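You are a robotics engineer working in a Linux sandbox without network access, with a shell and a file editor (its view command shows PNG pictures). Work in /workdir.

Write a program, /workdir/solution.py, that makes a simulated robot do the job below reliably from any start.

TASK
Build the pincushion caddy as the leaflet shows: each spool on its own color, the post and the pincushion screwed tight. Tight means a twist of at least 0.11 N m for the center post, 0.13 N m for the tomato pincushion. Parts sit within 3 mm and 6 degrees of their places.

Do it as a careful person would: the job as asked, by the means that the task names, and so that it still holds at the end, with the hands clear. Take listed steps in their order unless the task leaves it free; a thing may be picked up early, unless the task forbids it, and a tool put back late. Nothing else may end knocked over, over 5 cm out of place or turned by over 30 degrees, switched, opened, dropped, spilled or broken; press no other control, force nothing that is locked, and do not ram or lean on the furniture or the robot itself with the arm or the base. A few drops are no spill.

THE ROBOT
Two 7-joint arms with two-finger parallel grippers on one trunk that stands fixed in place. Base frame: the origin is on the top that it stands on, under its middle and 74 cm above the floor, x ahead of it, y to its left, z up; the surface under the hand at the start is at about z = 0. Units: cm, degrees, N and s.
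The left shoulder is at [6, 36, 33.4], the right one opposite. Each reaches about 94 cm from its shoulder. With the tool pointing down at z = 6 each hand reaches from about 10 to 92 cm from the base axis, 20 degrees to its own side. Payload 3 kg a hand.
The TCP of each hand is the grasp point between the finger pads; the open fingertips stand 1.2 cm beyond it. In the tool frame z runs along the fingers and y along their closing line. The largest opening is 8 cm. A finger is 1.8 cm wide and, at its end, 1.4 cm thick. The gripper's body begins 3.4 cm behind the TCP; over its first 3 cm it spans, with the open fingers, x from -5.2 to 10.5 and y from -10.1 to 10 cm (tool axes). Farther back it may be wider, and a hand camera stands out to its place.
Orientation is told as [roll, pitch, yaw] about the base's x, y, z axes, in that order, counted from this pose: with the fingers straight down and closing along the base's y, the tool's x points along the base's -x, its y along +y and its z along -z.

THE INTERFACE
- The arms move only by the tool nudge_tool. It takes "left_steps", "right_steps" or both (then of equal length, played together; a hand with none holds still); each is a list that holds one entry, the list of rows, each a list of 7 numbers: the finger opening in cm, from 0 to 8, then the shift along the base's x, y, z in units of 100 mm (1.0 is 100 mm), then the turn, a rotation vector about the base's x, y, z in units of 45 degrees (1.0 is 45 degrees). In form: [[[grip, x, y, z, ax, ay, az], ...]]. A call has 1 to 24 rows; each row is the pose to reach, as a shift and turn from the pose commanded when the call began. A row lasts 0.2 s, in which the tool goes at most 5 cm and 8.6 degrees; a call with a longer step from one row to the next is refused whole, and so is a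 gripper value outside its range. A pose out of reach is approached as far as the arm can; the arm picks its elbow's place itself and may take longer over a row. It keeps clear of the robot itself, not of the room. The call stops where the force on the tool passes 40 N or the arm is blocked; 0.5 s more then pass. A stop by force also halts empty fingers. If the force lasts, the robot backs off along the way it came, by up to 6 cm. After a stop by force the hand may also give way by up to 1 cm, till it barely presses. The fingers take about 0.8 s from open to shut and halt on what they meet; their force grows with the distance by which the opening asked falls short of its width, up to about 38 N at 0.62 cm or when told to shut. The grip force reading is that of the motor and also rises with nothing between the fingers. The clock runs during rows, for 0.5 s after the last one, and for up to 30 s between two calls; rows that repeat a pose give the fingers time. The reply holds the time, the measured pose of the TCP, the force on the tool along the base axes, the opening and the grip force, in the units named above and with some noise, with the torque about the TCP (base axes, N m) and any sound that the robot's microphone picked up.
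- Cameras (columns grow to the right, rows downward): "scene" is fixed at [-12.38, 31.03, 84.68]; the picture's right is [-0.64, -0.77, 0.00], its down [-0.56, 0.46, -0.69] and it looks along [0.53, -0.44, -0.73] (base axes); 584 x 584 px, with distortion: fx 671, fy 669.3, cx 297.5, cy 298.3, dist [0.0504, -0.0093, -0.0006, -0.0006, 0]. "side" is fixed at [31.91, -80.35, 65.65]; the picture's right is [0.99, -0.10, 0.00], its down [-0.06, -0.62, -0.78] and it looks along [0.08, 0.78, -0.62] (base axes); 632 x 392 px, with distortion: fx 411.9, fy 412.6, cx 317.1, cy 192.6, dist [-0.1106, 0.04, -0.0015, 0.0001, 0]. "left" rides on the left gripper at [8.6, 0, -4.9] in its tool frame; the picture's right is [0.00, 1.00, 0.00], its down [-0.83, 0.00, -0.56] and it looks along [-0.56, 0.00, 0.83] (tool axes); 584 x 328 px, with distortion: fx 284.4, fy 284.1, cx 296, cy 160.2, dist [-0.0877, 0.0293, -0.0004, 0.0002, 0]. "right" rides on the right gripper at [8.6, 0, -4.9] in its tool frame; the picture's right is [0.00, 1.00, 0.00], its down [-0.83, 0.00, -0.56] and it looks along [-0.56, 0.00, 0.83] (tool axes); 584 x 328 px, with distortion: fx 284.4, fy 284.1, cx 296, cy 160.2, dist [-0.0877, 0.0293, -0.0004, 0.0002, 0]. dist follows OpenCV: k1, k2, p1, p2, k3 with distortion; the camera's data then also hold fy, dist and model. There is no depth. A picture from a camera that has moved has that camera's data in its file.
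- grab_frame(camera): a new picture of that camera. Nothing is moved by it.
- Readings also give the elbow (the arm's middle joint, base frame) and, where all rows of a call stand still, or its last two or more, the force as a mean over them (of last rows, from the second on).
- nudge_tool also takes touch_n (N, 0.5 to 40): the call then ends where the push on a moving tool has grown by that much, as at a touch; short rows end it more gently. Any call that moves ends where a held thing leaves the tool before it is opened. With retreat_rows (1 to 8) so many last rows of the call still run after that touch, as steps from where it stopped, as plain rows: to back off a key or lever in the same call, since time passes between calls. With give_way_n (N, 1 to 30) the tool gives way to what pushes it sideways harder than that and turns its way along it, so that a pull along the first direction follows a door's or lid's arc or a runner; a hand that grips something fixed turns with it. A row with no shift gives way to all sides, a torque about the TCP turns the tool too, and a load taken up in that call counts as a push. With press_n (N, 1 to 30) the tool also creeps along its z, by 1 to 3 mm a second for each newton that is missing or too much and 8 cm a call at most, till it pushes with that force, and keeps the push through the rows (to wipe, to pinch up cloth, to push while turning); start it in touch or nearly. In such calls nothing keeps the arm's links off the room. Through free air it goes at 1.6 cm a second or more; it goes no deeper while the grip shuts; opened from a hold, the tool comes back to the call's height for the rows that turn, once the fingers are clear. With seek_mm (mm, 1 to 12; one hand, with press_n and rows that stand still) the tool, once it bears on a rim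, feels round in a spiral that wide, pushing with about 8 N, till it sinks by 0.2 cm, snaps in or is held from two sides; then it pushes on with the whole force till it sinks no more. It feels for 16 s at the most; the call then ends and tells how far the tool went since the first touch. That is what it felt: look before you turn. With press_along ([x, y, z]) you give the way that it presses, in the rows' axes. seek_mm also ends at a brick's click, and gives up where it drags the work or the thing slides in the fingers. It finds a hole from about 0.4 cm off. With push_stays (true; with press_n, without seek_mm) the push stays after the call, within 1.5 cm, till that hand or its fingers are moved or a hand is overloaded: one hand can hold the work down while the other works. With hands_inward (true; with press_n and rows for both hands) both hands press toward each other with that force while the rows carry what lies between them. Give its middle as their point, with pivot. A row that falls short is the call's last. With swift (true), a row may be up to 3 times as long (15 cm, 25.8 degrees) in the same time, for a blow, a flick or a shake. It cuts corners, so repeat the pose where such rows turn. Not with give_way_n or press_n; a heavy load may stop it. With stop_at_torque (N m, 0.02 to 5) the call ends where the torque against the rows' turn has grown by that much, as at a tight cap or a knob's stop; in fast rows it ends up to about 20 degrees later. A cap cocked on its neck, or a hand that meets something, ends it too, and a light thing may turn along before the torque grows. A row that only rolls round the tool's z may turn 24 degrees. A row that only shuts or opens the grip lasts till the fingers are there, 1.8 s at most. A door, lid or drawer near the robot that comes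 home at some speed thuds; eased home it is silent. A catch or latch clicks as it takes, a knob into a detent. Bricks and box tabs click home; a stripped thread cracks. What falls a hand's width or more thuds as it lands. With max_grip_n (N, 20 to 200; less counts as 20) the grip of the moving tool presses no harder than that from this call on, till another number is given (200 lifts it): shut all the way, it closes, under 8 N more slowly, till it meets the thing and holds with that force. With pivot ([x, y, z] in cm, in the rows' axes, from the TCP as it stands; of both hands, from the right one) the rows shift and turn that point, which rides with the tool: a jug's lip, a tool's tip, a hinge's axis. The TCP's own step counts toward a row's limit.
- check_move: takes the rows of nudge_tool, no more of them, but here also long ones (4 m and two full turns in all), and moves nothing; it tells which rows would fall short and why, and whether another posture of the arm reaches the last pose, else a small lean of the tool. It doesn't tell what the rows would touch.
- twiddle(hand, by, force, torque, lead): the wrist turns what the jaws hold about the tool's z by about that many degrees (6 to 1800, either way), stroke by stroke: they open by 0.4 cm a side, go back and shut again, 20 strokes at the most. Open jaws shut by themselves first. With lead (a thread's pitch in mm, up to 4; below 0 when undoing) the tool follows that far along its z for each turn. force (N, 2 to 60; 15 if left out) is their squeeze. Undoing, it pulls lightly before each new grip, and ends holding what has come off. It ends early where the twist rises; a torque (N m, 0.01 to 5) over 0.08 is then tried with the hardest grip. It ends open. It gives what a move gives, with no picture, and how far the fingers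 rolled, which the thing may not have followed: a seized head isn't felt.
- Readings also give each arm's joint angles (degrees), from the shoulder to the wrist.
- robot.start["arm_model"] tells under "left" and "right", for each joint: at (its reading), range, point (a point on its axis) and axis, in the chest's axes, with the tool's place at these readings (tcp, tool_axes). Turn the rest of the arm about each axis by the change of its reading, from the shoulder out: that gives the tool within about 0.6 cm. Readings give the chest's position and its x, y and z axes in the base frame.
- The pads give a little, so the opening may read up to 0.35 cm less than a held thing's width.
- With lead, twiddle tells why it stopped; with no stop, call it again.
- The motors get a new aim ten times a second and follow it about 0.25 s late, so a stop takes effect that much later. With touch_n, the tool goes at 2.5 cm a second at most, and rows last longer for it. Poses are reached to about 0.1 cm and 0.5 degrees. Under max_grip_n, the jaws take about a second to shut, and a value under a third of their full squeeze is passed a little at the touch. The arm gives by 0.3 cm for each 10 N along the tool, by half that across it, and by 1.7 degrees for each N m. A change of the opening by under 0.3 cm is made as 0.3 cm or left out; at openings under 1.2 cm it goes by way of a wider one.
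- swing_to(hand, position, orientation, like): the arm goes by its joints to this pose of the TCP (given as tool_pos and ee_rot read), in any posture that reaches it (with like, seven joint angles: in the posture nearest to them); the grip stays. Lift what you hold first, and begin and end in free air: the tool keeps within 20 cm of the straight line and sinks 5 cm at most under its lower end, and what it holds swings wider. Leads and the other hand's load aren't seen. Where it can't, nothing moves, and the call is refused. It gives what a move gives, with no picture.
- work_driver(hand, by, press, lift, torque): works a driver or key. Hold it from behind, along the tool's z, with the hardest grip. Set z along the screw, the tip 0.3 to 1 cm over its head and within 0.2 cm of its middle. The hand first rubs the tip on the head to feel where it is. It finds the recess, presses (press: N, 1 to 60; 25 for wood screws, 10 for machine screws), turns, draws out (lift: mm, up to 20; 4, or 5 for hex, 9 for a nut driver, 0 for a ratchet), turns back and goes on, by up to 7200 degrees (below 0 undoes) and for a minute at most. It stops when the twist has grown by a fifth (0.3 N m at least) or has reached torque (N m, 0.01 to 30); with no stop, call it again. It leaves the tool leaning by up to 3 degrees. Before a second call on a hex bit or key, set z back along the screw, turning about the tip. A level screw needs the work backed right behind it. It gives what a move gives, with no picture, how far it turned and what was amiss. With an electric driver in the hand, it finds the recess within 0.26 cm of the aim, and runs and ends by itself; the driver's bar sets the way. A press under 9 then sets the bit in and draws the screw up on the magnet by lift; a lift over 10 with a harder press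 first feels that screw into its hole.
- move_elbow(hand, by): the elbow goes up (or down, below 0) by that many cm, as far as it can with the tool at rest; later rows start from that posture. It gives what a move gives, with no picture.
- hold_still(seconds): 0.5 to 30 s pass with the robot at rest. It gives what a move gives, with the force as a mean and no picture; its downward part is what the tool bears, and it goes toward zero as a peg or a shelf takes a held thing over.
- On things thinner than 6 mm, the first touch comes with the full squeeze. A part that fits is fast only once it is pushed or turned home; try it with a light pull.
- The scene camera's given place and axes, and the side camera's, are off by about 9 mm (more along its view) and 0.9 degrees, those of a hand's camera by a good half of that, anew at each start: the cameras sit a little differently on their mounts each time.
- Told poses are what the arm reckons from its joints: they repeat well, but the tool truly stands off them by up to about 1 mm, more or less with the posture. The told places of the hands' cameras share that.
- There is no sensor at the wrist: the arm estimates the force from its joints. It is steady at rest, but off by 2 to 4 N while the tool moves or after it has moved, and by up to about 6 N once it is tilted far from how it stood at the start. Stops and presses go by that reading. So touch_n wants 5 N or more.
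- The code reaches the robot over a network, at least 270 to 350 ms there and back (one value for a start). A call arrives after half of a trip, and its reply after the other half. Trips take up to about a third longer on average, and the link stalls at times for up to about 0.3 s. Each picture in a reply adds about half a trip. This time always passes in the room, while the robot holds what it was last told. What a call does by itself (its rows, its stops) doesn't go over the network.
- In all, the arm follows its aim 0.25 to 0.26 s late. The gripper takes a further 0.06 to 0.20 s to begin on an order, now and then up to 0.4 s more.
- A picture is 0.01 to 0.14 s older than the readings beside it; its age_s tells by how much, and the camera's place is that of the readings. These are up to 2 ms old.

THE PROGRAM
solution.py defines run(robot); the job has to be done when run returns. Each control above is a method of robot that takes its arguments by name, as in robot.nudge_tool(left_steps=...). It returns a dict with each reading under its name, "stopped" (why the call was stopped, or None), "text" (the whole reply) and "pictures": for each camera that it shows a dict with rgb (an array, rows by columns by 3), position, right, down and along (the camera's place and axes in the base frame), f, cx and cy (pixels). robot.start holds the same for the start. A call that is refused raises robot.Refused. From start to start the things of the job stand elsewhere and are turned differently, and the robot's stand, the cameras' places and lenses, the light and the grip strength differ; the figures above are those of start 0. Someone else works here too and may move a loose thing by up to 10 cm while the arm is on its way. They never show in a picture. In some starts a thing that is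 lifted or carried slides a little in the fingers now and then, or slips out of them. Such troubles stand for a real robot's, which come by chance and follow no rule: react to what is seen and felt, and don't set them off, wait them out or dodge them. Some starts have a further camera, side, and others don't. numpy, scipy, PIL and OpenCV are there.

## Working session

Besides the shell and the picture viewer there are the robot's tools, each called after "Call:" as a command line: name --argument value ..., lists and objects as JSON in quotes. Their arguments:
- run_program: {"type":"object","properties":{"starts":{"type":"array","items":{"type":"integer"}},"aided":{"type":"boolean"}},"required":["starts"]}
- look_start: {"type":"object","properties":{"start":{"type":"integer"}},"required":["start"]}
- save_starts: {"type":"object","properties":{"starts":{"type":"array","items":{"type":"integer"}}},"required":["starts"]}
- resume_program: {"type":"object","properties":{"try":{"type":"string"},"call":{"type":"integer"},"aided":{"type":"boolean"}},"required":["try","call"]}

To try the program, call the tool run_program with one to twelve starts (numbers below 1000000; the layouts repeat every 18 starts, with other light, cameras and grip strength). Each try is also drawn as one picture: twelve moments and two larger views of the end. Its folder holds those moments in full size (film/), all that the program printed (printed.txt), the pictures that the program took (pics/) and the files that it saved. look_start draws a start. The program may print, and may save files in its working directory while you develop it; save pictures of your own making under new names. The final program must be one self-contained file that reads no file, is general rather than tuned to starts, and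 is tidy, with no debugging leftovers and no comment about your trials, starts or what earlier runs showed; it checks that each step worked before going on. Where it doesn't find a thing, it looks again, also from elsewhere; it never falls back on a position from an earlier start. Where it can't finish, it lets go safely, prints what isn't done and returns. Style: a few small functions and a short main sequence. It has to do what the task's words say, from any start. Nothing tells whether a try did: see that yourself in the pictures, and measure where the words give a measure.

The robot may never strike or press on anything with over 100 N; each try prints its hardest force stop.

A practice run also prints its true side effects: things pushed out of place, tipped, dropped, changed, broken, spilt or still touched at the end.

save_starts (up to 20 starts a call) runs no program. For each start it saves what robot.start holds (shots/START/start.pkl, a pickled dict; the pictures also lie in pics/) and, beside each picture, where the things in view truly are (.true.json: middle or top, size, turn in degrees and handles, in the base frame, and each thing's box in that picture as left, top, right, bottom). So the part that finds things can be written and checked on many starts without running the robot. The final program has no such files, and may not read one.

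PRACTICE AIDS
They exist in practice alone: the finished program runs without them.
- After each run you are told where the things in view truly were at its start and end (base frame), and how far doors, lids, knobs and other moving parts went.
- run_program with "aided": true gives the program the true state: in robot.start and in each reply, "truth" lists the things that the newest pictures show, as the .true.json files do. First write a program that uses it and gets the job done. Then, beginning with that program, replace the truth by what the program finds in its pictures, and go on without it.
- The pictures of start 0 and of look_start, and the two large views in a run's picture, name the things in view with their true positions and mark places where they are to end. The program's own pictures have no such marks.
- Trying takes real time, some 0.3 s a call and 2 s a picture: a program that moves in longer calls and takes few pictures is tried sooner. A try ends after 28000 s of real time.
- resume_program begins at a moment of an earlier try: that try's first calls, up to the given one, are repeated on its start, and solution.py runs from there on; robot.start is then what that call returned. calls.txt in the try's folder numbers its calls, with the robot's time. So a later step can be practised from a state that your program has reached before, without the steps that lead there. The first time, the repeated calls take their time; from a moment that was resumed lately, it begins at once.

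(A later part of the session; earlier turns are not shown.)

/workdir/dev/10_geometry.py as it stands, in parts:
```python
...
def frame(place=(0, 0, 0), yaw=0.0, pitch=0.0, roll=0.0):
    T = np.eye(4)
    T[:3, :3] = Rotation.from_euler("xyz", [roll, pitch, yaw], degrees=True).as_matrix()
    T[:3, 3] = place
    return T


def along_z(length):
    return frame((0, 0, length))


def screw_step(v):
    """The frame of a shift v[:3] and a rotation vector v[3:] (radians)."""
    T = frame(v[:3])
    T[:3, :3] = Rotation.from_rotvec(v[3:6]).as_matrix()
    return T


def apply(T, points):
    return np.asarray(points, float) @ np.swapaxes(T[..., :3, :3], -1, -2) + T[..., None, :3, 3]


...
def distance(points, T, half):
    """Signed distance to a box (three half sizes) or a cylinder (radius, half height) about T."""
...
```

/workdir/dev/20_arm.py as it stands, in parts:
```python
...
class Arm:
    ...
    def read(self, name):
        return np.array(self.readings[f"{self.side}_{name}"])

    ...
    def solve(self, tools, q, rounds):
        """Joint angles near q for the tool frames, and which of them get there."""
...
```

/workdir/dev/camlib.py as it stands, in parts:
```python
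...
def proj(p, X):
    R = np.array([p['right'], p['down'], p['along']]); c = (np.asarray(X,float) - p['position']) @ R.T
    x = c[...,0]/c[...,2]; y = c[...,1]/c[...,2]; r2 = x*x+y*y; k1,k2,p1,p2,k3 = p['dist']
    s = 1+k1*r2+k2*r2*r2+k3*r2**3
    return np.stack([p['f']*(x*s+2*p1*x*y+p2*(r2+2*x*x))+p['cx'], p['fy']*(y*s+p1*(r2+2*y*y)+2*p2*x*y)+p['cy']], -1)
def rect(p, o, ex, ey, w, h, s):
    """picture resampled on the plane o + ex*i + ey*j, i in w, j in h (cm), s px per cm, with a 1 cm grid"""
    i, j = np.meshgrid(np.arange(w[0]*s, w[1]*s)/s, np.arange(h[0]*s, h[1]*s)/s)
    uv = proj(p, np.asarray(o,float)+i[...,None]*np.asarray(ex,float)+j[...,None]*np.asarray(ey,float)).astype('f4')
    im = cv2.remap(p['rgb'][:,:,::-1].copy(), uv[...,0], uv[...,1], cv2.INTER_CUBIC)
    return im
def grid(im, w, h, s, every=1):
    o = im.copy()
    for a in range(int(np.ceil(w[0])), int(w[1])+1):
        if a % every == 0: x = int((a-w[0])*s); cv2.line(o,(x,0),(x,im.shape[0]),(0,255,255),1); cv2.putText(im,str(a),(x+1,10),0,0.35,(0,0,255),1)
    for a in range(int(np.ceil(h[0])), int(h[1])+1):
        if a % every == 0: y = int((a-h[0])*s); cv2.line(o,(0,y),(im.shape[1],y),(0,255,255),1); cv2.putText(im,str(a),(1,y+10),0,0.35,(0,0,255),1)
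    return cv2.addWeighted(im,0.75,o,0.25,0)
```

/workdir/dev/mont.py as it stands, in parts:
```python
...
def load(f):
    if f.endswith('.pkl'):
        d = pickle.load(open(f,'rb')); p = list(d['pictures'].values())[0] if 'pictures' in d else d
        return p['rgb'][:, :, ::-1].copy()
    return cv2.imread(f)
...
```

View /workdir/view/a.png

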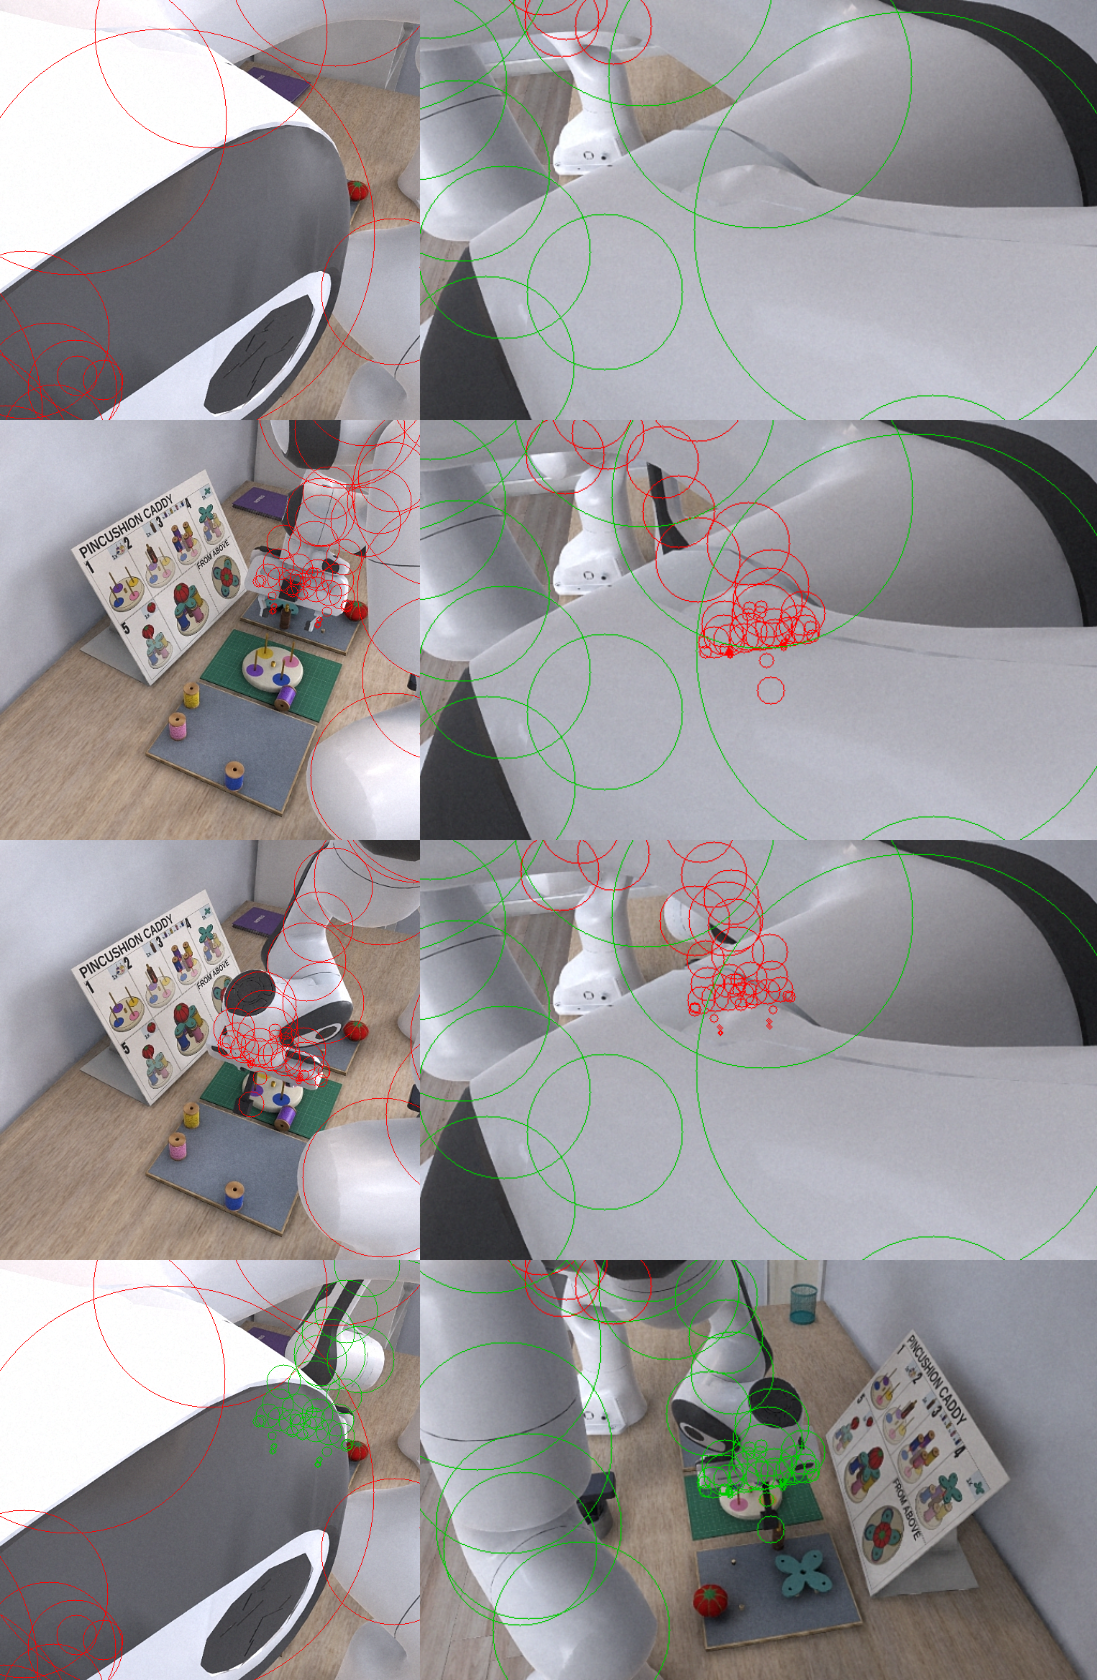

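View /workdir/view/b.png

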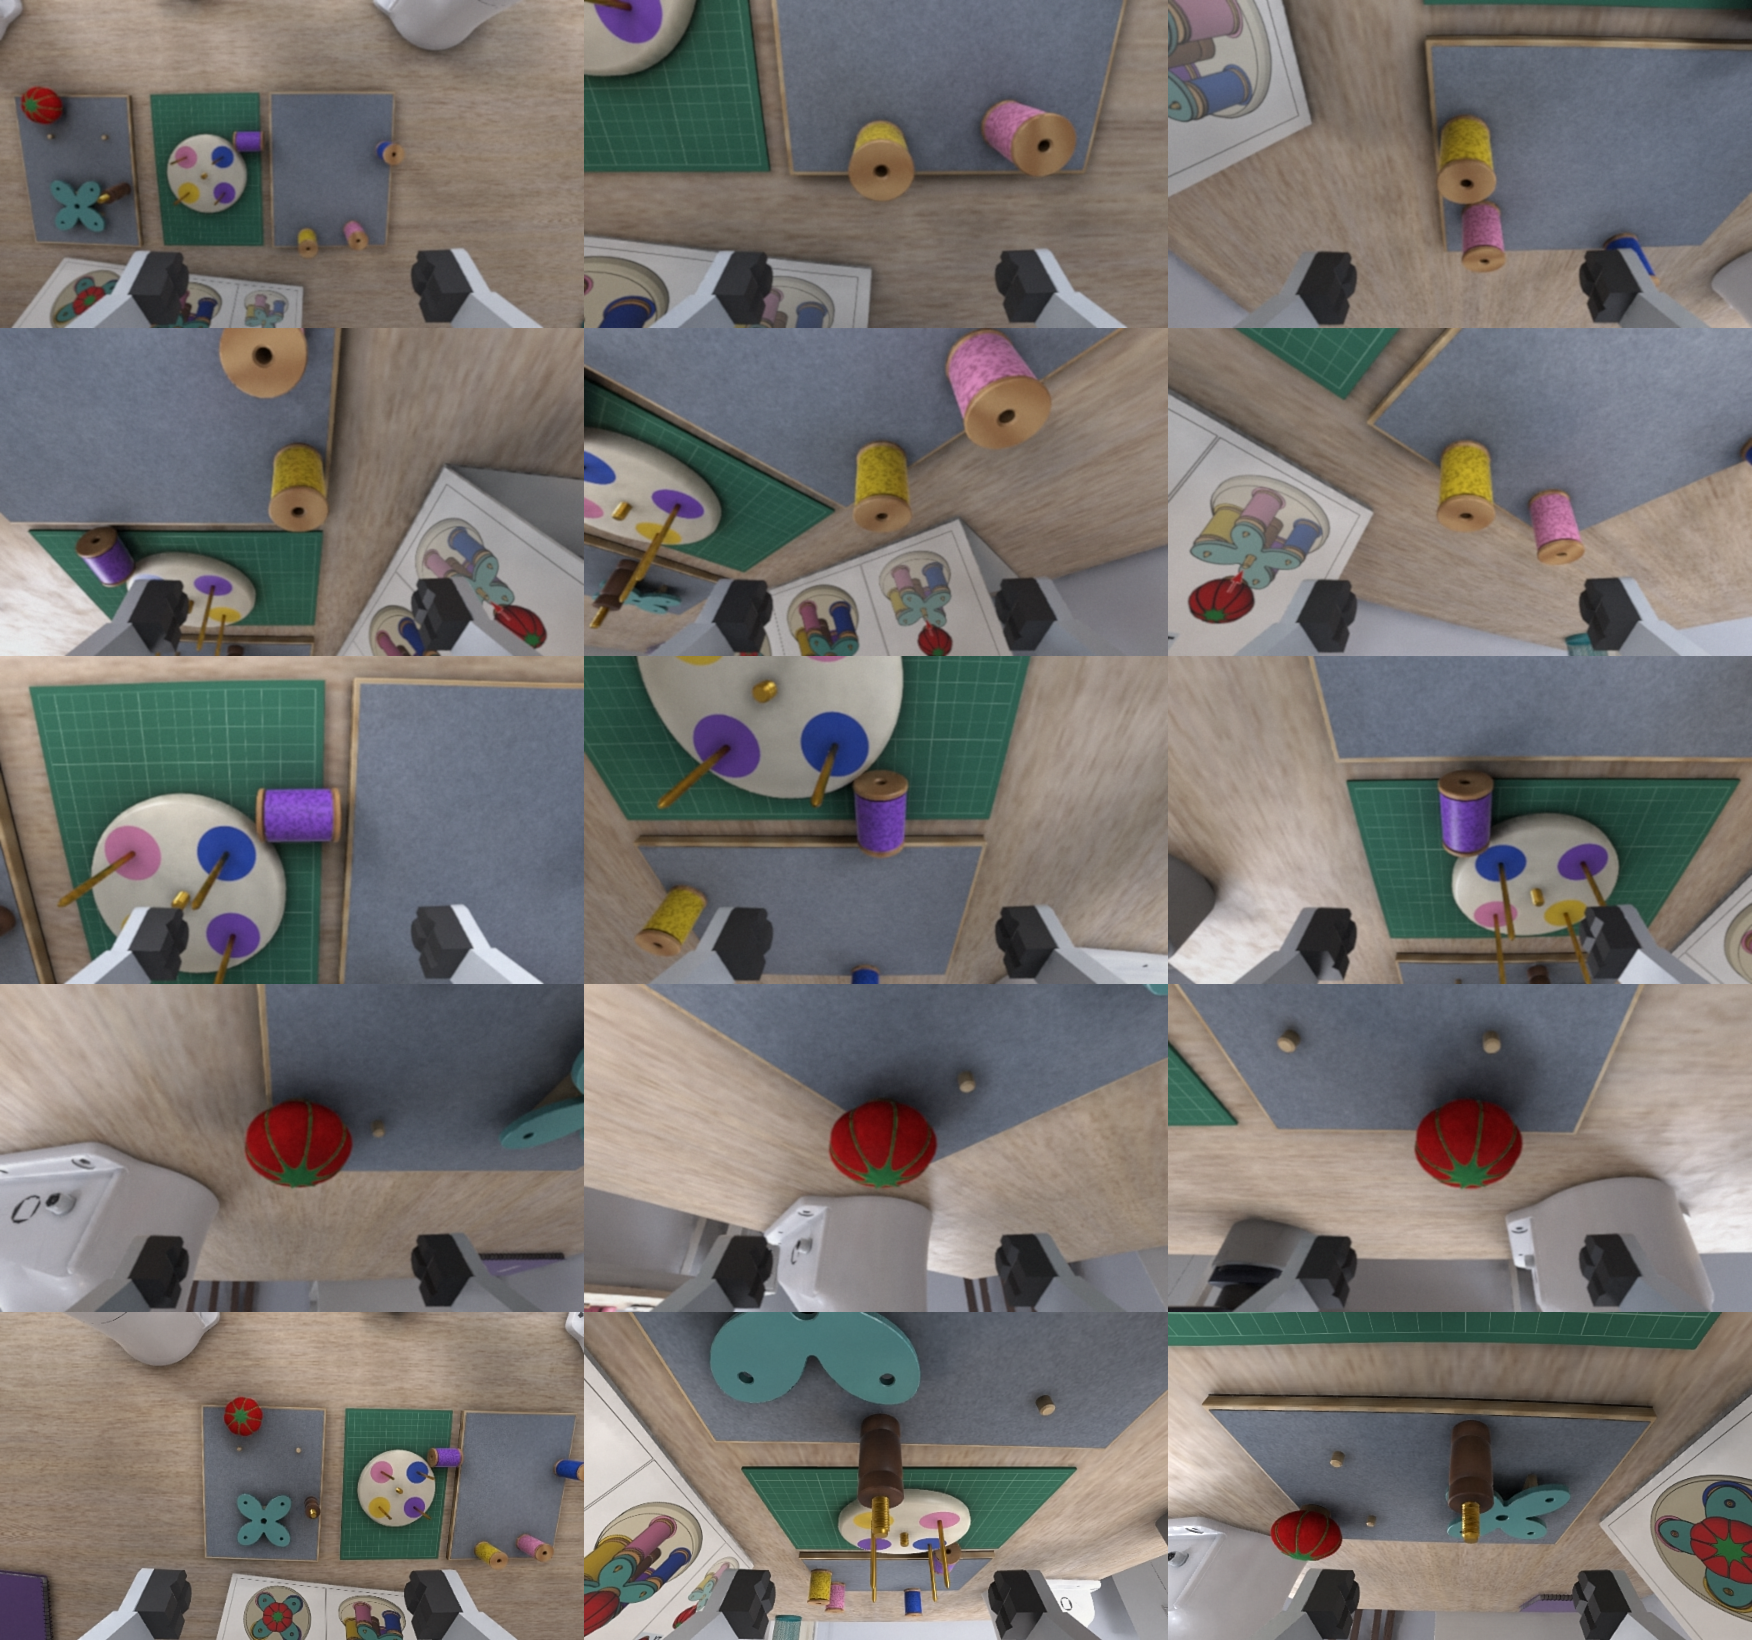

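```bash
cd /workdir; cat > dev/t_geo.py <<'EOF'
import sys,pickle; sys.path.insert(0,'/workdir/dev')
from camlib import *
exec(open('/workdir/dev/10_geometry.py').read())
log=pickle.load(open('/workdir/runs/004_start13/log.pkl','rb'))
def camT(p):
    T=frame(p['position']); T[:3,:3]=np.array([p['right'],p['down'],p['along']]).T; return T
def withT(p,T):
    q=dict(p); q['position']=T[:3,3]; q['right'],q['down'],q['along']=T[:3,:3].T; return q
sg={'purple':(1,1),'yellow':(1,-1),'pink':(-1,-1),'blue':(-1,1)}
hue={'purple':(125,145),'yellow':(18,32),'pink':(155,175),'blue':(105,122)}
obs=[]
for e in log:
    if e['tag']!='base': continue
    p=e['pic']; w=(-8,8); s=20
    im=rect(p,[32,1,1.7],[1,0,0],[0,1,0],w,w,s); hsv=cv2.cvtColor(im,cv2.COLOR_BGR2HSV)
    for c,(a,b) in sg.items():
        m=((hsv[...,0]>=hue[c][0])&(hsv[...,0]<=hue[c][1])&(hsv[...,1]>(110 if c=='yellow' else 60))).astype('u1')
        k=np.zeros_like(m); cv2.circle(k,(int((8+2.75*a)*s),int((8+2.75*b)*s)),int(2.7*s),1,-1); m&=k
        m=cv2.morphologyEx(m,cv2.MORPH_OPEN,np.ones((13,13),'u1'))
        pts=cv2.findNonZero(m)
        if pts is None: continue
        (x,y),r=cv2.minEnclosingCircle(pts)
        if 1.4<r/s<1.9: obs.append((e,c,proj(p,[32+x/s-8,1+y/s-8,1.7]),r/s))
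print(len(obs),np.median([o[3] for o in obs]))
def res(v):
    B=frame(v[12:15],v[15]); out=[]
    for e,c,uv,r in obs:
        d=v[:6] if e['side']=='left' else v[6:12]
        out.append(proj(withT(e['pic'],camT(e['pic'])@screw_step(d)),apply(B,[[sg[c][0]*v[16],sg[c][1]*v[16],0]])[0])-uv)
    return np.concatenate(out)
r=least_squares(res,np.r_[np.zeros(12),32,1,1.7,0,2.75],loss='cauchy',f_scale=0.7)
print(r.x.round(3),np.median(np.abs(r.fun)))
pickle.dump(r.x,open('/workdir/dev/cal13.pkl','wb'))
v=r.x
def cal(e): return withT(e['pic'],camT(e['pic'])@screw_step(v[:6] if e['side']=='left' else v[6:12]))
def side(e,c,w,h,s,az=None):
    p=cal(e); d=np.array(c)-p['position']; ex=np.array([d[1],-d[0],0]); ex/=norm(ex)
    if az is not None: ex=np.array([np.cos(az),np.sin(az),0])
    return grid(rect(p,[c[0],c[1],0],ex,[0,0,-1],w,h,s),w,h,s)
by=lambda t:[e for e in log if e['tag']==t]
b=by('base'); s=60
top=lambda e,c,w,s:grid(rect(cal(e),c,[1,0,0],[0,1,0],w,w,s),w,w,s)
r1=np.hstack([top(b[5],[v[12],v[13],v[14]],(-7,7),60),top(by('plate')[0],[36.8,-20,2.7],(-5,5),84)])
b60=[e for e in b if abs(e['pic']['along'][2]+0.5)<0.05]
r2=np.hstack([side(b60[0],[32,1-2.75,0],(-4,4),(-9,1),60,0),side(by('post')[0],[34.3,-12.6,0],(-3,3),(-9,1),60),side(by('tomato')[0],[21,-22.6,0],(-4,4),(-9,1),60),side(by('spoolup')[3],[42.5,16.7,0],(-3,3),(-9,1),60)])
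cv2.imwrite('/workdir/view/a.png',np.vstack([r1,r2]))
EOF
python3 dev/t_geo.py
```

```text
86 1.7366085052490234
[-1.370e-01  5.900e-02  8.700e-02 -3.000e-03  3.000e-03 -3.000e-03
 -2.060e-01  4.100e-02 -4.070e-01  1.400e-02  7.000e-03 -1.200e-02
  3.212e+01  9.530e-01  1.733e+00  5.430e-01  2.852e+00] 0.34877406759299845
```

View /workdir/view/a.png

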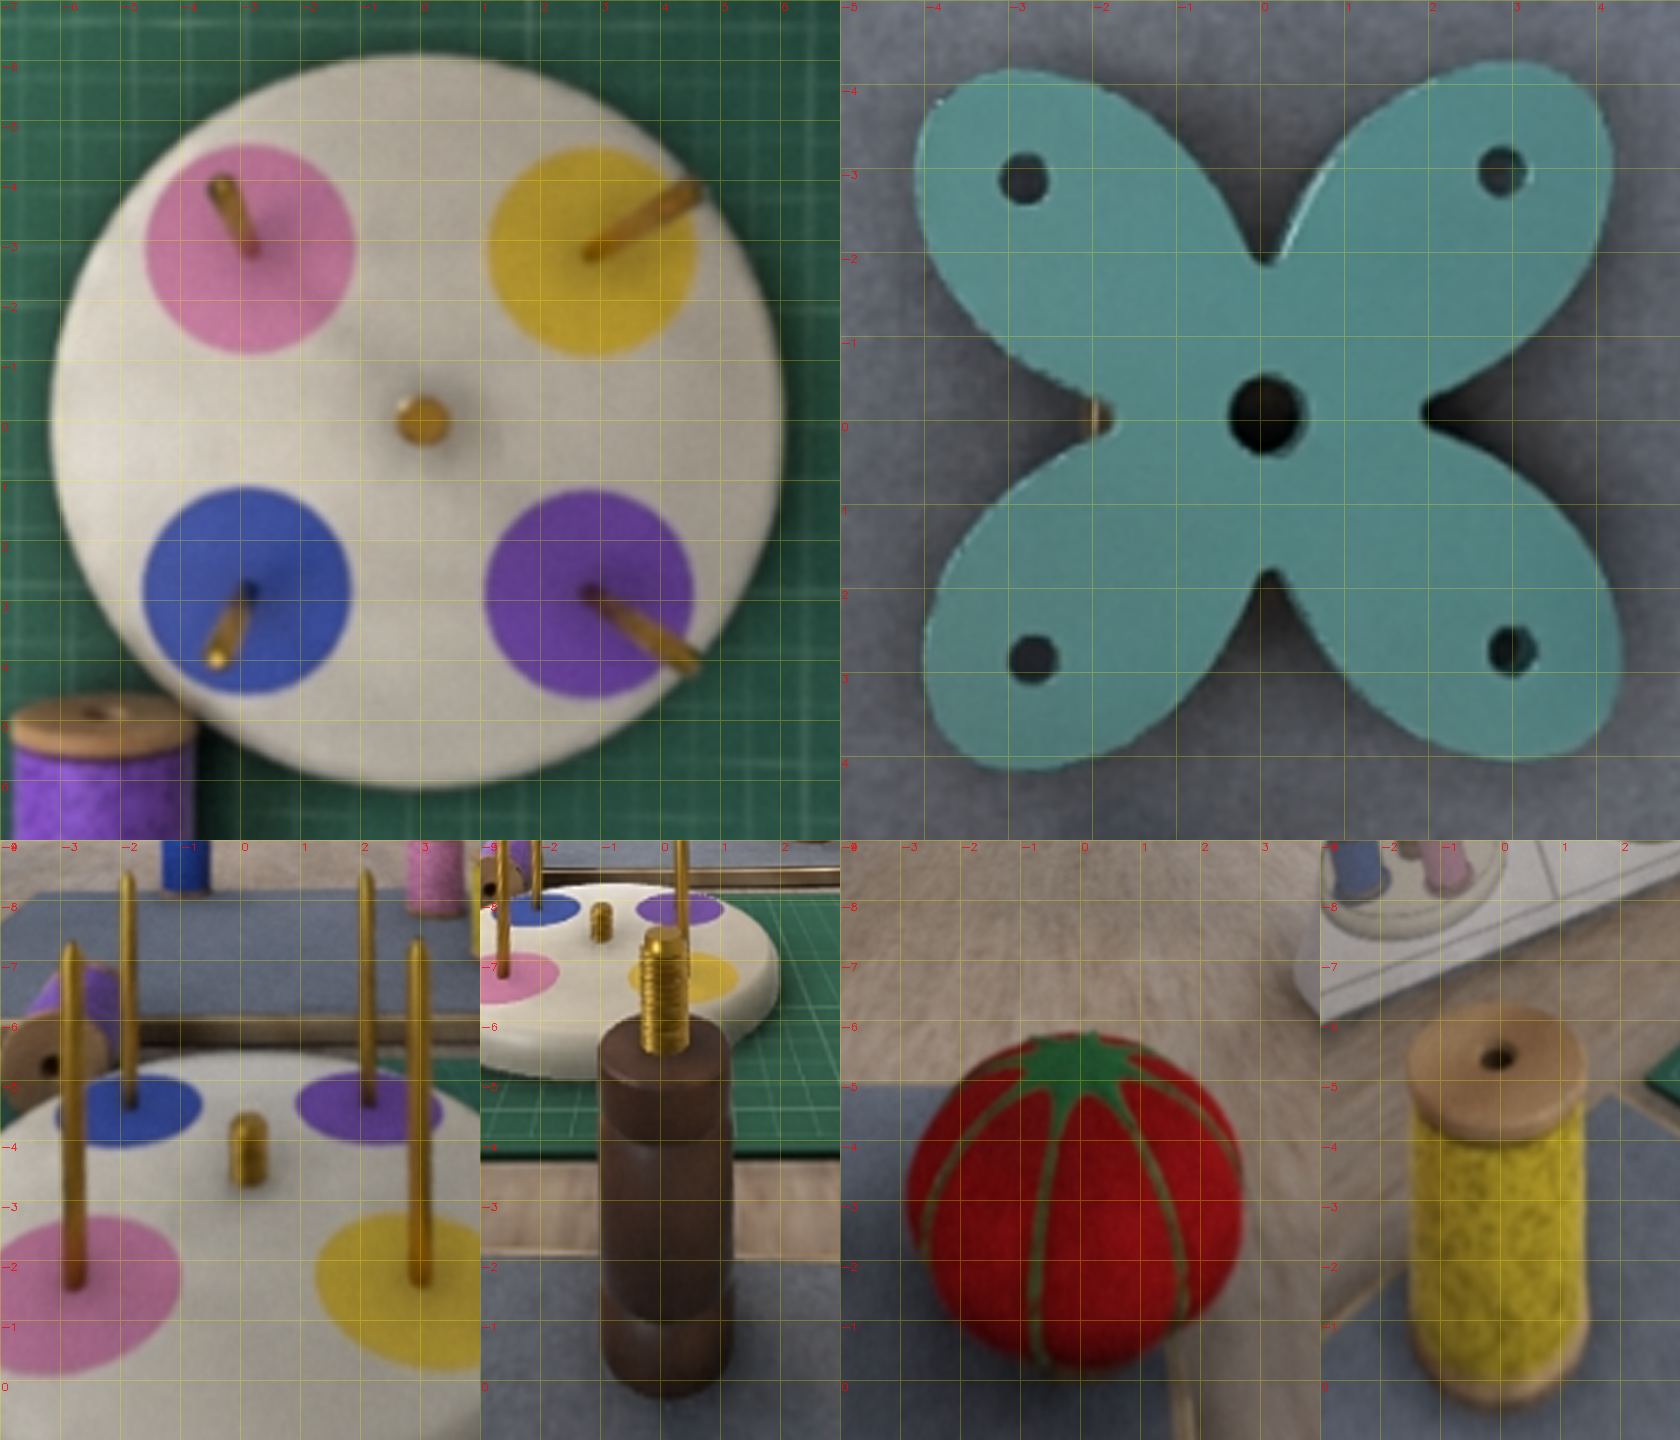

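```bash
cd /workdir; cat > dev/30_shapes.py <<'EOF'


# ---------------------------------------------------------------- the things

# Colours as log(red / green), log(blue / green) and log(brightness), against the cream of the base.
PAINTS = {k: (0, 0, 0) for k in "cream wood brown brass red leaf teal purple yellow pink blue dark felt paper mat".split()}
PAINT = {name: i for i, name in enumerate(PAINTS)}


class Shape:
    """Skin rows hold a point, its normal, an area and a paint; crease rows a point, its tangent
    and the normals on either side; solids are what hides other things and what the hand avoids."""

    def __init__(self, skin=(), creases=(), solids=()):
        self.skin, self.creases = np.reshape(skin, (-1, 8)), np.reshape(creases, (-1, 12))
        self.solids = list(solids)

    def __add__(self, other):
        return Shape(np.vstack([self.skin, other.skin]), np.vstack([self.creases, other.creases]),
                     self.solids + other.solids)

    def moved(self, T):
        skin, creases = self.skin.copy(), self.creases.reshape(-1, 4, 3) @ T[:3, :3].T
        skin[:, :3], skin[:, 3:6] = apply(T, skin[:, :3]), skin[:, 3:6] @ T[:3, :3].T
        creases[:, 0] += T[:3, 3]
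        return Shape(skin, creases, [(T @ at, half) for at, half in self.solids])


def cylinder(radius, bottom, top):
    return along_z((bottom + top) / 2), (radius, (top - bottom) / 2)


def lathe(profile, solids=()):
    """A turned shape; the profile (radius, z, paint up to the next point) runs up the outside."""
    def around(*vectors, count):
        turns = Rotation.from_euler("z", np.arange(count)[:, None] * 2 * np.pi / count)
        return np.hstack([turns.apply(v) for v in vectors])

    corners = np.array([(r, 0, z) for r, z, _ in profile])
    sides = np.diff(corners, axis=0)
    normals = np.cross((0, 1, 0), sides) / norm(sides, axis=1, keepdims=True)
    skin, creases = [], []
    for k, (side, normal) in enumerate(zip(sides, normals)):
        rings = int(norm(side) / 0.3) + 1
        for point in corners[k] + np.outer(np.arange(rings) + 0.5, side) / rings:
            rest = (point[0] * norm(side) / rings * np.pi / 36, PAINT[profile[k][2]])
            skin.append(np.hstack([around(point, normal, count=72), np.tile(rest, (72, 1))]))
        if k and (normal @ normals[k - 1] < 0.7 or profile[k][2] != profile[k - 1][2]):
            count = int(18 + 18 * corners[k, 0])
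            creases.append(around(corners[k], (0, 1, 0), normals[k - 1], normal, count=count))
    return Shape(np.vstack(skin), np.vstack(creases) if creases else (), solids)


def spot(radius, z, paint):
    """A painted disc or a hole in a face that looks up."""
    return lathe([(radius + 0.01, z, "cream"), (radius, z, paint), (0, z, None)])


def spool(colour, g):
    R, H, r, f, h = g["sR"], g["sH"], g["sr"], g["sf"], g["sh"]
    return lathe([(0, 0, "dark"), (h, 0, "wood"), (R, 0, "wood"), (R, f, colour),
                  (R, H - f, "wood"), (R, H, "wood"), (h, H, "dark"), (0, H, None)], [cylinder(R, 0, H)])
EOF
cat > dev/40_vision.py <<'EOF'


# ---------------------------------------------------------------- pictures

class View:
    """A picture and the camera that took it."""

    def __init__(self, picture, mount=np.eye(4)):
        self.told = frame(picture["position"])
        self.told[:3, :3] = np.transpose([picture["right"], picture["down"], picture["along"]])
        self.mount = mount
        self.focal = np.array([picture["f"], picture.get("fy", picture["f"])])
        self.middle = np.array([picture["cx"], picture["cy"]])
        self.dist = np.array(picture.get("dist", np.zeros(5)), float)
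        self.rgb = picture["rgb"]
        self.usable = np.zeros(self.rgb.shape[:2], np.float32)
        self.usable[2:-2, 2:-2] = 1
        self.tones = cv2.cvtColor(self.rgb.astype(np.float32) / 255, cv2.COLOR_RGB2Lab) * np.float32([0.7, 1, 1])

    @property
    def eye(self):
        return (self.told @ self.mount)[:3, 3]

    def project(self, points, mount=None):
        camera = self.told @ (self.mount if mount is None else mount)
        local = (points - camera[:3, 3]) @ camera[:3, :3]
        xy = np.clip(local[..., :2] / np.maximum(local[..., 2:], 1e-3), -3, 3)
        k1, k2, p1, p2, k3 = self.dist
        r2 = (xy ** 2).sum(-1, keepdims=True)
        xy = xy * (1 + r2 * (k1 + r2 * (k2 + r2 * k3)) + 2 * xy @ [[p2], [p1]]) + r2 * (p2, p1)
        return xy * self.focal + self.middle

    def sample(self, image, pixels):
        grid = np.float32(pixels).reshape(len(pixels), -1, 2)
        return cv2.remap(image, grid, None, cv2.INTER_LINEAR).reshape(pixels.shape[:-1] + image.shape[2:])

    def hidden(self, points, solids):
        """Which points lie behind a solid."""
        ray = self.eye - points
        steps = np.geomspace(0.3, 10, 24)[:, None, None] * ray / norm(ray, axis=1, keepdims=True)
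        hidden = np.zeros(len(points), bool)
        for T, half in solids:
            hidden |= distance(points + steps, T, half).min(0) < -0.04
        return hidden

    def outline(self, shape, T, others=()):
        """The points of the shape that show as edges, where they show, and the edges' normals."""
        eye = apply(inv(T), [self.eye])[0]
        skin, creases = shape.skin, shape.creases
        sight = (eye - skin[:, :3]) / norm(eye - skin[:, :3], axis=1, keepdims=True)
        limb = (np.abs((sight * skin[:, 3:6]).sum(1)) < 0.044 * norm(sight[:, :2], axis=1)) & (np.abs(skin[:, 5]) < 0.99)
        facing = (creases[:, 6:].reshape(-1, 2, 3) * (eye - creases[:, None, :3])).sum(2).max(1) > 0
        points = np.vstack([skin[limb, :3], creases[facing, :3]])
        tangents = np.vstack([np.cross(sight[limb], skin[limb, 3:6]), creases[facing, 3:6]])
        pixels = self.project(apply(T, points))
        normals = (self.project(apply(T, points + 0.01 * tangents)) - pixels) @ [[0, 1], [-1, 0]]
        solids = [(T @ at, half) for at, half in shape.solids] + list(others)
        keep = (self.sample(self.usable, pixels) > 0.99) & ~self.hidden(apply(T, points), solids)
        return points[keep], pixels[keep], normals[keep] / (norm(normals[keep], axis=1, keepdims=True) + 1e-9)

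    def edges(self, shape, T, reach, others=()):
        """Edge points of the shape, the pixels of the nearby edges, their normals and weights."""
        points, pixels, normals = self.outline(shape, T, others)
        if not len(points):
            return points, pixels, normals, np.zeros(0)
        steps = np.arange(-reach - 1, reach + 1.1, 0.5)
        lines = pixels[:, None] + steps[:, None] * normals[:, None]
        beside = normals[:, None] @ [[0, 1], [-1, 0]]
        tones = sum(self.sample(self.tones, lines + k * beside) for k in (-1, 0, 1)) / 3
        slope = norm(tones[:, 2:] - tones[:, :-2], axis=2)
        before, at, after = slope[:, :-2], slope[:, 1:-1], slope[:, 2:]
        peaks = at * (at >= before) * (at > after) * np.exp(-0.7 * (steps[2:-2] / reach) ** 2)
        best = np.arange(len(points)), peaks.argmax(1)
        offset = steps[2:-2][best[1]] + 0.25 * (after - before)[best] / ((2 * at - before - after)[best] + 1e-6)
        weights = np.clip(peaks[best] / 5 - 0.2, 0, 1)
        return points, pixels + np.where(weights > 0, offset, 0)[:, None] * normals, normals, weights


def adjust(misses, weights, v, looseness, scale):
    """Robust Gauss-Newton steps on misses(v); each v is also held to zero within its looseness."""
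    for _ in range(4):
        miss = misses(v)
        J = np.transpose([(misses(v + step) - miss) / 1e-4 for step in 1e-4 * np.eye(len(v))])
        trust = weights / (1 + (miss / scale) ** 2) ** 2
        prior = 1 / np.square(looseness)
        v = v - np.linalg.solve((J.T * trust) @ J + np.diag(prior), (J.T * trust) @ miss + prior * v)
    return v
EOF
cat > dev/t_geo2.py <<'EOF'
import sys,pickle
for f in ('10_geometry','30_shapes','40_vision'): exec(open(f'/workdir/dev/{f}.py').read())
np.set_printoptions(suppress=True,precision=3,linewidth=170)
log=pickle.load(open('/workdir/runs/004_start13/log.pkl','rb')); v0=pickle.load(open('/workdir/dev/cal13.pkl','rb'))
mount={'left':screw_step(v0[:6]),'right':screw_step(v0[6:12])}
def views(tag):
    out=[]
    for e in log:
        if e['tag'] in tag:
            v=View(e['pic'],mount[e['side']]); v.side=e['side']; v.usable[245:,:210]=0; v.usable[245:,390:]=0; out.append(v)
    return out
def draw(v,shape,T,sc=3,box=95):
    pts,px,n,w=v.edges(shape,T,2); p0=v.project(apply(T,pts)); c=p0.mean(0)
    M=np.float32([[sc,0,box*sc-c[0]*sc],[0,sc,box*sc-c[1]*sc]])
    im=cv2.warpAffine(v.rgb[:,:,::-1].copy(),M,(int(2*box*sc),)*2,flags=cv2.INTER_CUBIC)
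    for a,b,ww in zip(p0,px,w):
        cv2.circle(im,tuple(np.round((M@np.r_[a,1])*16).astype(int).tolist()),12,(0,255,0) if norm(a-b)<0.6 and ww>0.2 else (0,0,255),-1,cv2.LINE_AA,4)
    return im
def fitshape(make,g,T,vs,cal=False,free=(1,1,1,0,0,0),loose=None):
    keys=list(g); x=np.zeros(6+len(keys)+(12 if cal else 0)); g0=np.array([g[k] for k in keys])
    L=np.r_[np.where(free,1,1e-5),np.full(len(keys),0.3) if loose is None else loose,[1]*(12 if cal else 0)]
    G=lambda x:dict(zip(keys,g0+x[6:6+len(keys)]))
    M=lambda x,s:mount[s]@screw_step(x[-12:][(0 if s=='left' else 6):][:6]) if cal else mount[s]
    allp=lambda s:np.vstack([s.skin[:,:3],s.creases[:,:3]])
    for reach in (4,3,2,2,1.5):
        sh=make(G(x)); P=allp(sh); found=[]
        from scipy.spatial import cKDTree
        tree=cKDTree(P)
        dP=[]
        for k in range(len(keys)):
            xx=x.copy(); xx[6+k]+=1e-6; Q=allp(make(G(xx))); dP.append((Q-P)/1e-6 if Q.shape==P.shape else 0*P)
        dP=np.array(dP).reshape(len(keys),len(P),3); xs=x.copy()
        for v in vs:
            v.mount=M(x,v.side); p,px,n,w=v.edges(sh,T@screw_step(x[:6]),reach); found.append((tree.query(p)[1],px,n,w))
        def misses(x):
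            d=(x-xs)[6:6+len(keys)]
            return np.concatenate([((v.project(apply(T@screw_step(x[:6]),P[i]+np.tensordot(d,dP[:,i],1)),M(x,v.side))-px)*n).sum(1) for v,(i,px,n,w) in zip(vs,found)])
        x=adjust(misses,np.concatenate([f[3] for f in found]),x,L,reach/2)
    m=misses(x); print({k:round(float(a),3) for k,a in G(x).items()},(T@screw_step(x[:6]))[:3,3],x[3:6]*57.3,'med',np.median(np.abs(m)).round(3),'inl',(np.abs(m)<0.6).mean().round(2))
    if cal:
        new={s:M(x,s) for s in mount}; mount.update(new)
        for s in mount: print(s,mount[s][:3,3],Rotation.from_matrix(mount[s][:3,:3]).as_rotvec(degrees=True))
    return make(G(x)),T@screw_step(x[:6])
def base(g):
    R,c=g['R'],g['c']
    s=lathe([(0,-1.4,'cream'),(R,-1.4,'cream')]+[(R-c+c*np.cos(a),-c+c*np.sin(a),'cream') for a in np.linspace(0,np.pi/2,5)]+[(0,0,None)],[cylinder(6,-1.4,-0.1)])
    s.creases=s.creases[:0]
    s+=lathe([(g['st'],0.01,'brass'),(g['st'],g['sh']-0.1,'brass'),(g['st']-0.1,g['sh'],'brass'),(0,g['sh'],None)],[cylinder(0.4,0,0.9)])
    for k in range(4):
        s+=(spot(g['d'],0,'pink')+lathe([(g['p'],0.3,'brass'),(g['p'],5.2,None)],[cylinder(0.2,0,5.6)])).moved(frame(yaw=45+90*k)@frame((g['o'],0,0)))
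    return s
def plate(g):
    t=np.linspace(-2.05,2.05,45); x=g['c']+g['a']*np.cos(t); y=g['b']*np.sin(t)*(1+g['e']*np.cos(t))
    p=np.c_[x,y,0*x+0.5]; d=np.gradient(p,axis=0); d/=norm(d,axis=1,keepdims=True); up=np.tile((0,0,1),(len(t),1))
    pet=Shape((),np.c_[p,d,up,up])+spot(g['h'],0.5,'dark').moved(frame((g['o'],0,0)))
    s=spot(g['m'],0.5,'dark')
    for k in range(4): s+=pet.moved(frame(yaw=45+90*k))
    return s
def post(g):
    R,H,r,top=g['R'],g['H'],g['r'],g['top']
    return lathe([(0,0,'dark'),(0.45,0,'brown'),(R,0,'brown'),(R,H,'brown'),(r,H,'brass'),(r,top,'brass'),(0,top,None)],[cylinder(R,0,H),cylinder(r,H,top)])
def tomato(g):
    t=np.linspace(-g['t0'],1.5,20); sp=lambda v,e:np.sign(v)*np.abs(v)**e
    return lathe([(g['R']*sp(np.cos(a),g['e']),g['z']+(g['up'] if a>0 else g['dn'])*sp(np.sin(a),g['e']),'red') for a in t])
def sp(g): return spool('yellow',g)
ims=[]
vs=views(['base']); s,T=fitshape(base,dict(R=6.2,c=0.5,st=0.4,sh=0.9,d=1.73,p=0.2,o=4.0),frame(v0[12:15],v0[15]),vs,True,(1,1,1,0,0,1)); ims+=[draw(vs[0],s,T,1.9,115),draw(vs[7],s,T,1.9,115)]
for sd in mount: fitshape(base,dict(R=6.2,c=0.5,st=0.4,sh=0.9,d=1.73,p=0.2,o=4.0),T,[v for v in vs if v.side==sd],True,(1,1,1,0,0,1))
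vs=views(['plate']); s,T=fitshape(plate,dict(c=2.75,a=2.55,b=1.62,e=0,h=0.3,o=4,m=0.47),frame((36.85,-20.05,2.2),-1),vs,free=(1,1,1,0,0,1)); ims+=[draw(vs[0],s,T,2.3,95),draw(vs[3],s,T,2.3,95)]
vs=views(['post']); s,T=fitshape(post,dict(R=1.1,H=4.6,r=0.4,top=6.4),frame((34.35,-12.6,1)),vs); ims+=[draw(vs[0],s,T,2.9,75),draw(vs[3],s,T,2.9,75)]
vs=views(['spoolup']); s,T=fitshape(sp,dict(sR=1.47,sH=4.3,sr=1.4,sf=0.3,sh=0.29),frame((42.5,16.7,1)),vs); ims+=[draw(vs[0],s,T,3.6,60),draw(vs[3],s,T,3.6,60)]
vs=views(['spoolly']); s,T=fitshape(sp,dict(sR=1.47,sH=4.3,sr=1.4,sf=0.3,sh=0.29),frame((26.85,10.15,1.75),-90,90),vs,free=(1,1,1,1,1,0)); ims+=[draw(vs[0],s,T,3.6,60),draw(vs[2],s,T,3.6,60)]
vs=views(['tomato']); s,T=fitshape(tomato,dict(R=2.75,e=1,z=2.1,up=2.1,dn=2.1,t0=1.3),frame((21,-22.6,1)),vs); ims+=[draw(vs[0],s,T,3.3,66),draw(vs[2],s,T,3.3,66)]
ims=[cv2.resize(i,(436,436)) for i in ims]
cv2.imwrite('/workdir/view/a.png',np.vstack([np.hstack(ims[k:k+4]) for k in (0,4,8)]))
EOF
time python3 dev/t_geo2.py
```

```text
{'R': 6.217, 'c': 0.5, 'st': 0.375, 'sh': 1.148, 'd': 1.727, 'p': 0.177, 'o': 4.008} [32.115  0.956  1.766] [ 0.    -0.    -0.357] med 0.262 inl 0.78
left [-0.141  0.098  0.188] [-0.083  0.218  0.172]
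right [-0.23  -0.008 -0.289] [ 0.596  0.548 -0.441]
{'R': 6.201, 'c': 0.5, 'st': 0.37, 'sh': 1.145, 'd': 1.721, 'p': 0.177, 'o': 3.999} [32.125  0.955  1.783] [-0.    -0.    -0.147] med 0.192 inl 0.94
left [-0.129  0.103  0.22 ] [-0.094  0.176  0.293]
right [-0.23  -0.008 -0.289] [ 0.596  0.548 -0.441]
{'R': 6.188, 'c': 0.5, 'st': 0.387, 'sh': 1.068, 'd': 1.73, 'p': 0.187, 'o': 3.985} [32.039  0.988  1.634] [ 0.    -0.     0.745] med 0.252 inl 0.84
left [-0.129  0.103  0.22 ] [-0.094  0.176  0.293]
right [-0.27  -0.142 -0.137] [ 0.443  0.764 -1.049]
{'c': 3.028, 'a': 2.243, 'b': 1.559, 'e': -0.022, 'h': 0.274, 'o': 3.925, 'm': 0.462} [ 36.813 -20.053   2.345] [-0.    -0.     0.534] med 0.43 inl 0.6
{'R': 1.092, 'H': 4.613, 'r': 0.36, 'top': 6.46} [ 34.392 -12.572   0.794] [ 0. -0.  0.] med 0.365 inl 0.65
{'sR': 1.467, 'sH': 4.033, 'sr': 1.4, 'sf': 0.3, 'sh': 0.254} [42.608 16.657  1.273] [-0. -0.  0.] med 0.387 inl 0.69
{'sR': 1.47, 'sH': 4.118, 'sr': 1.4, 'sf': 0.3, 'sh': 0.197} [26.953 10.016  1.697] [-0.28  -0.563  0.   ] med 0.366 inl 0.65
{'R': 2.754, 'e': 0.989, 'z': 2.131, 'up': 1.646, 'dn': 2.081, 't0': 1.38} [ 21.048 -22.708   1.348] [ 0.  0. -0.] med 0.335 inl 0.65
real	0m26.032s
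user	0m30.052s
sys	0m2.226s
```

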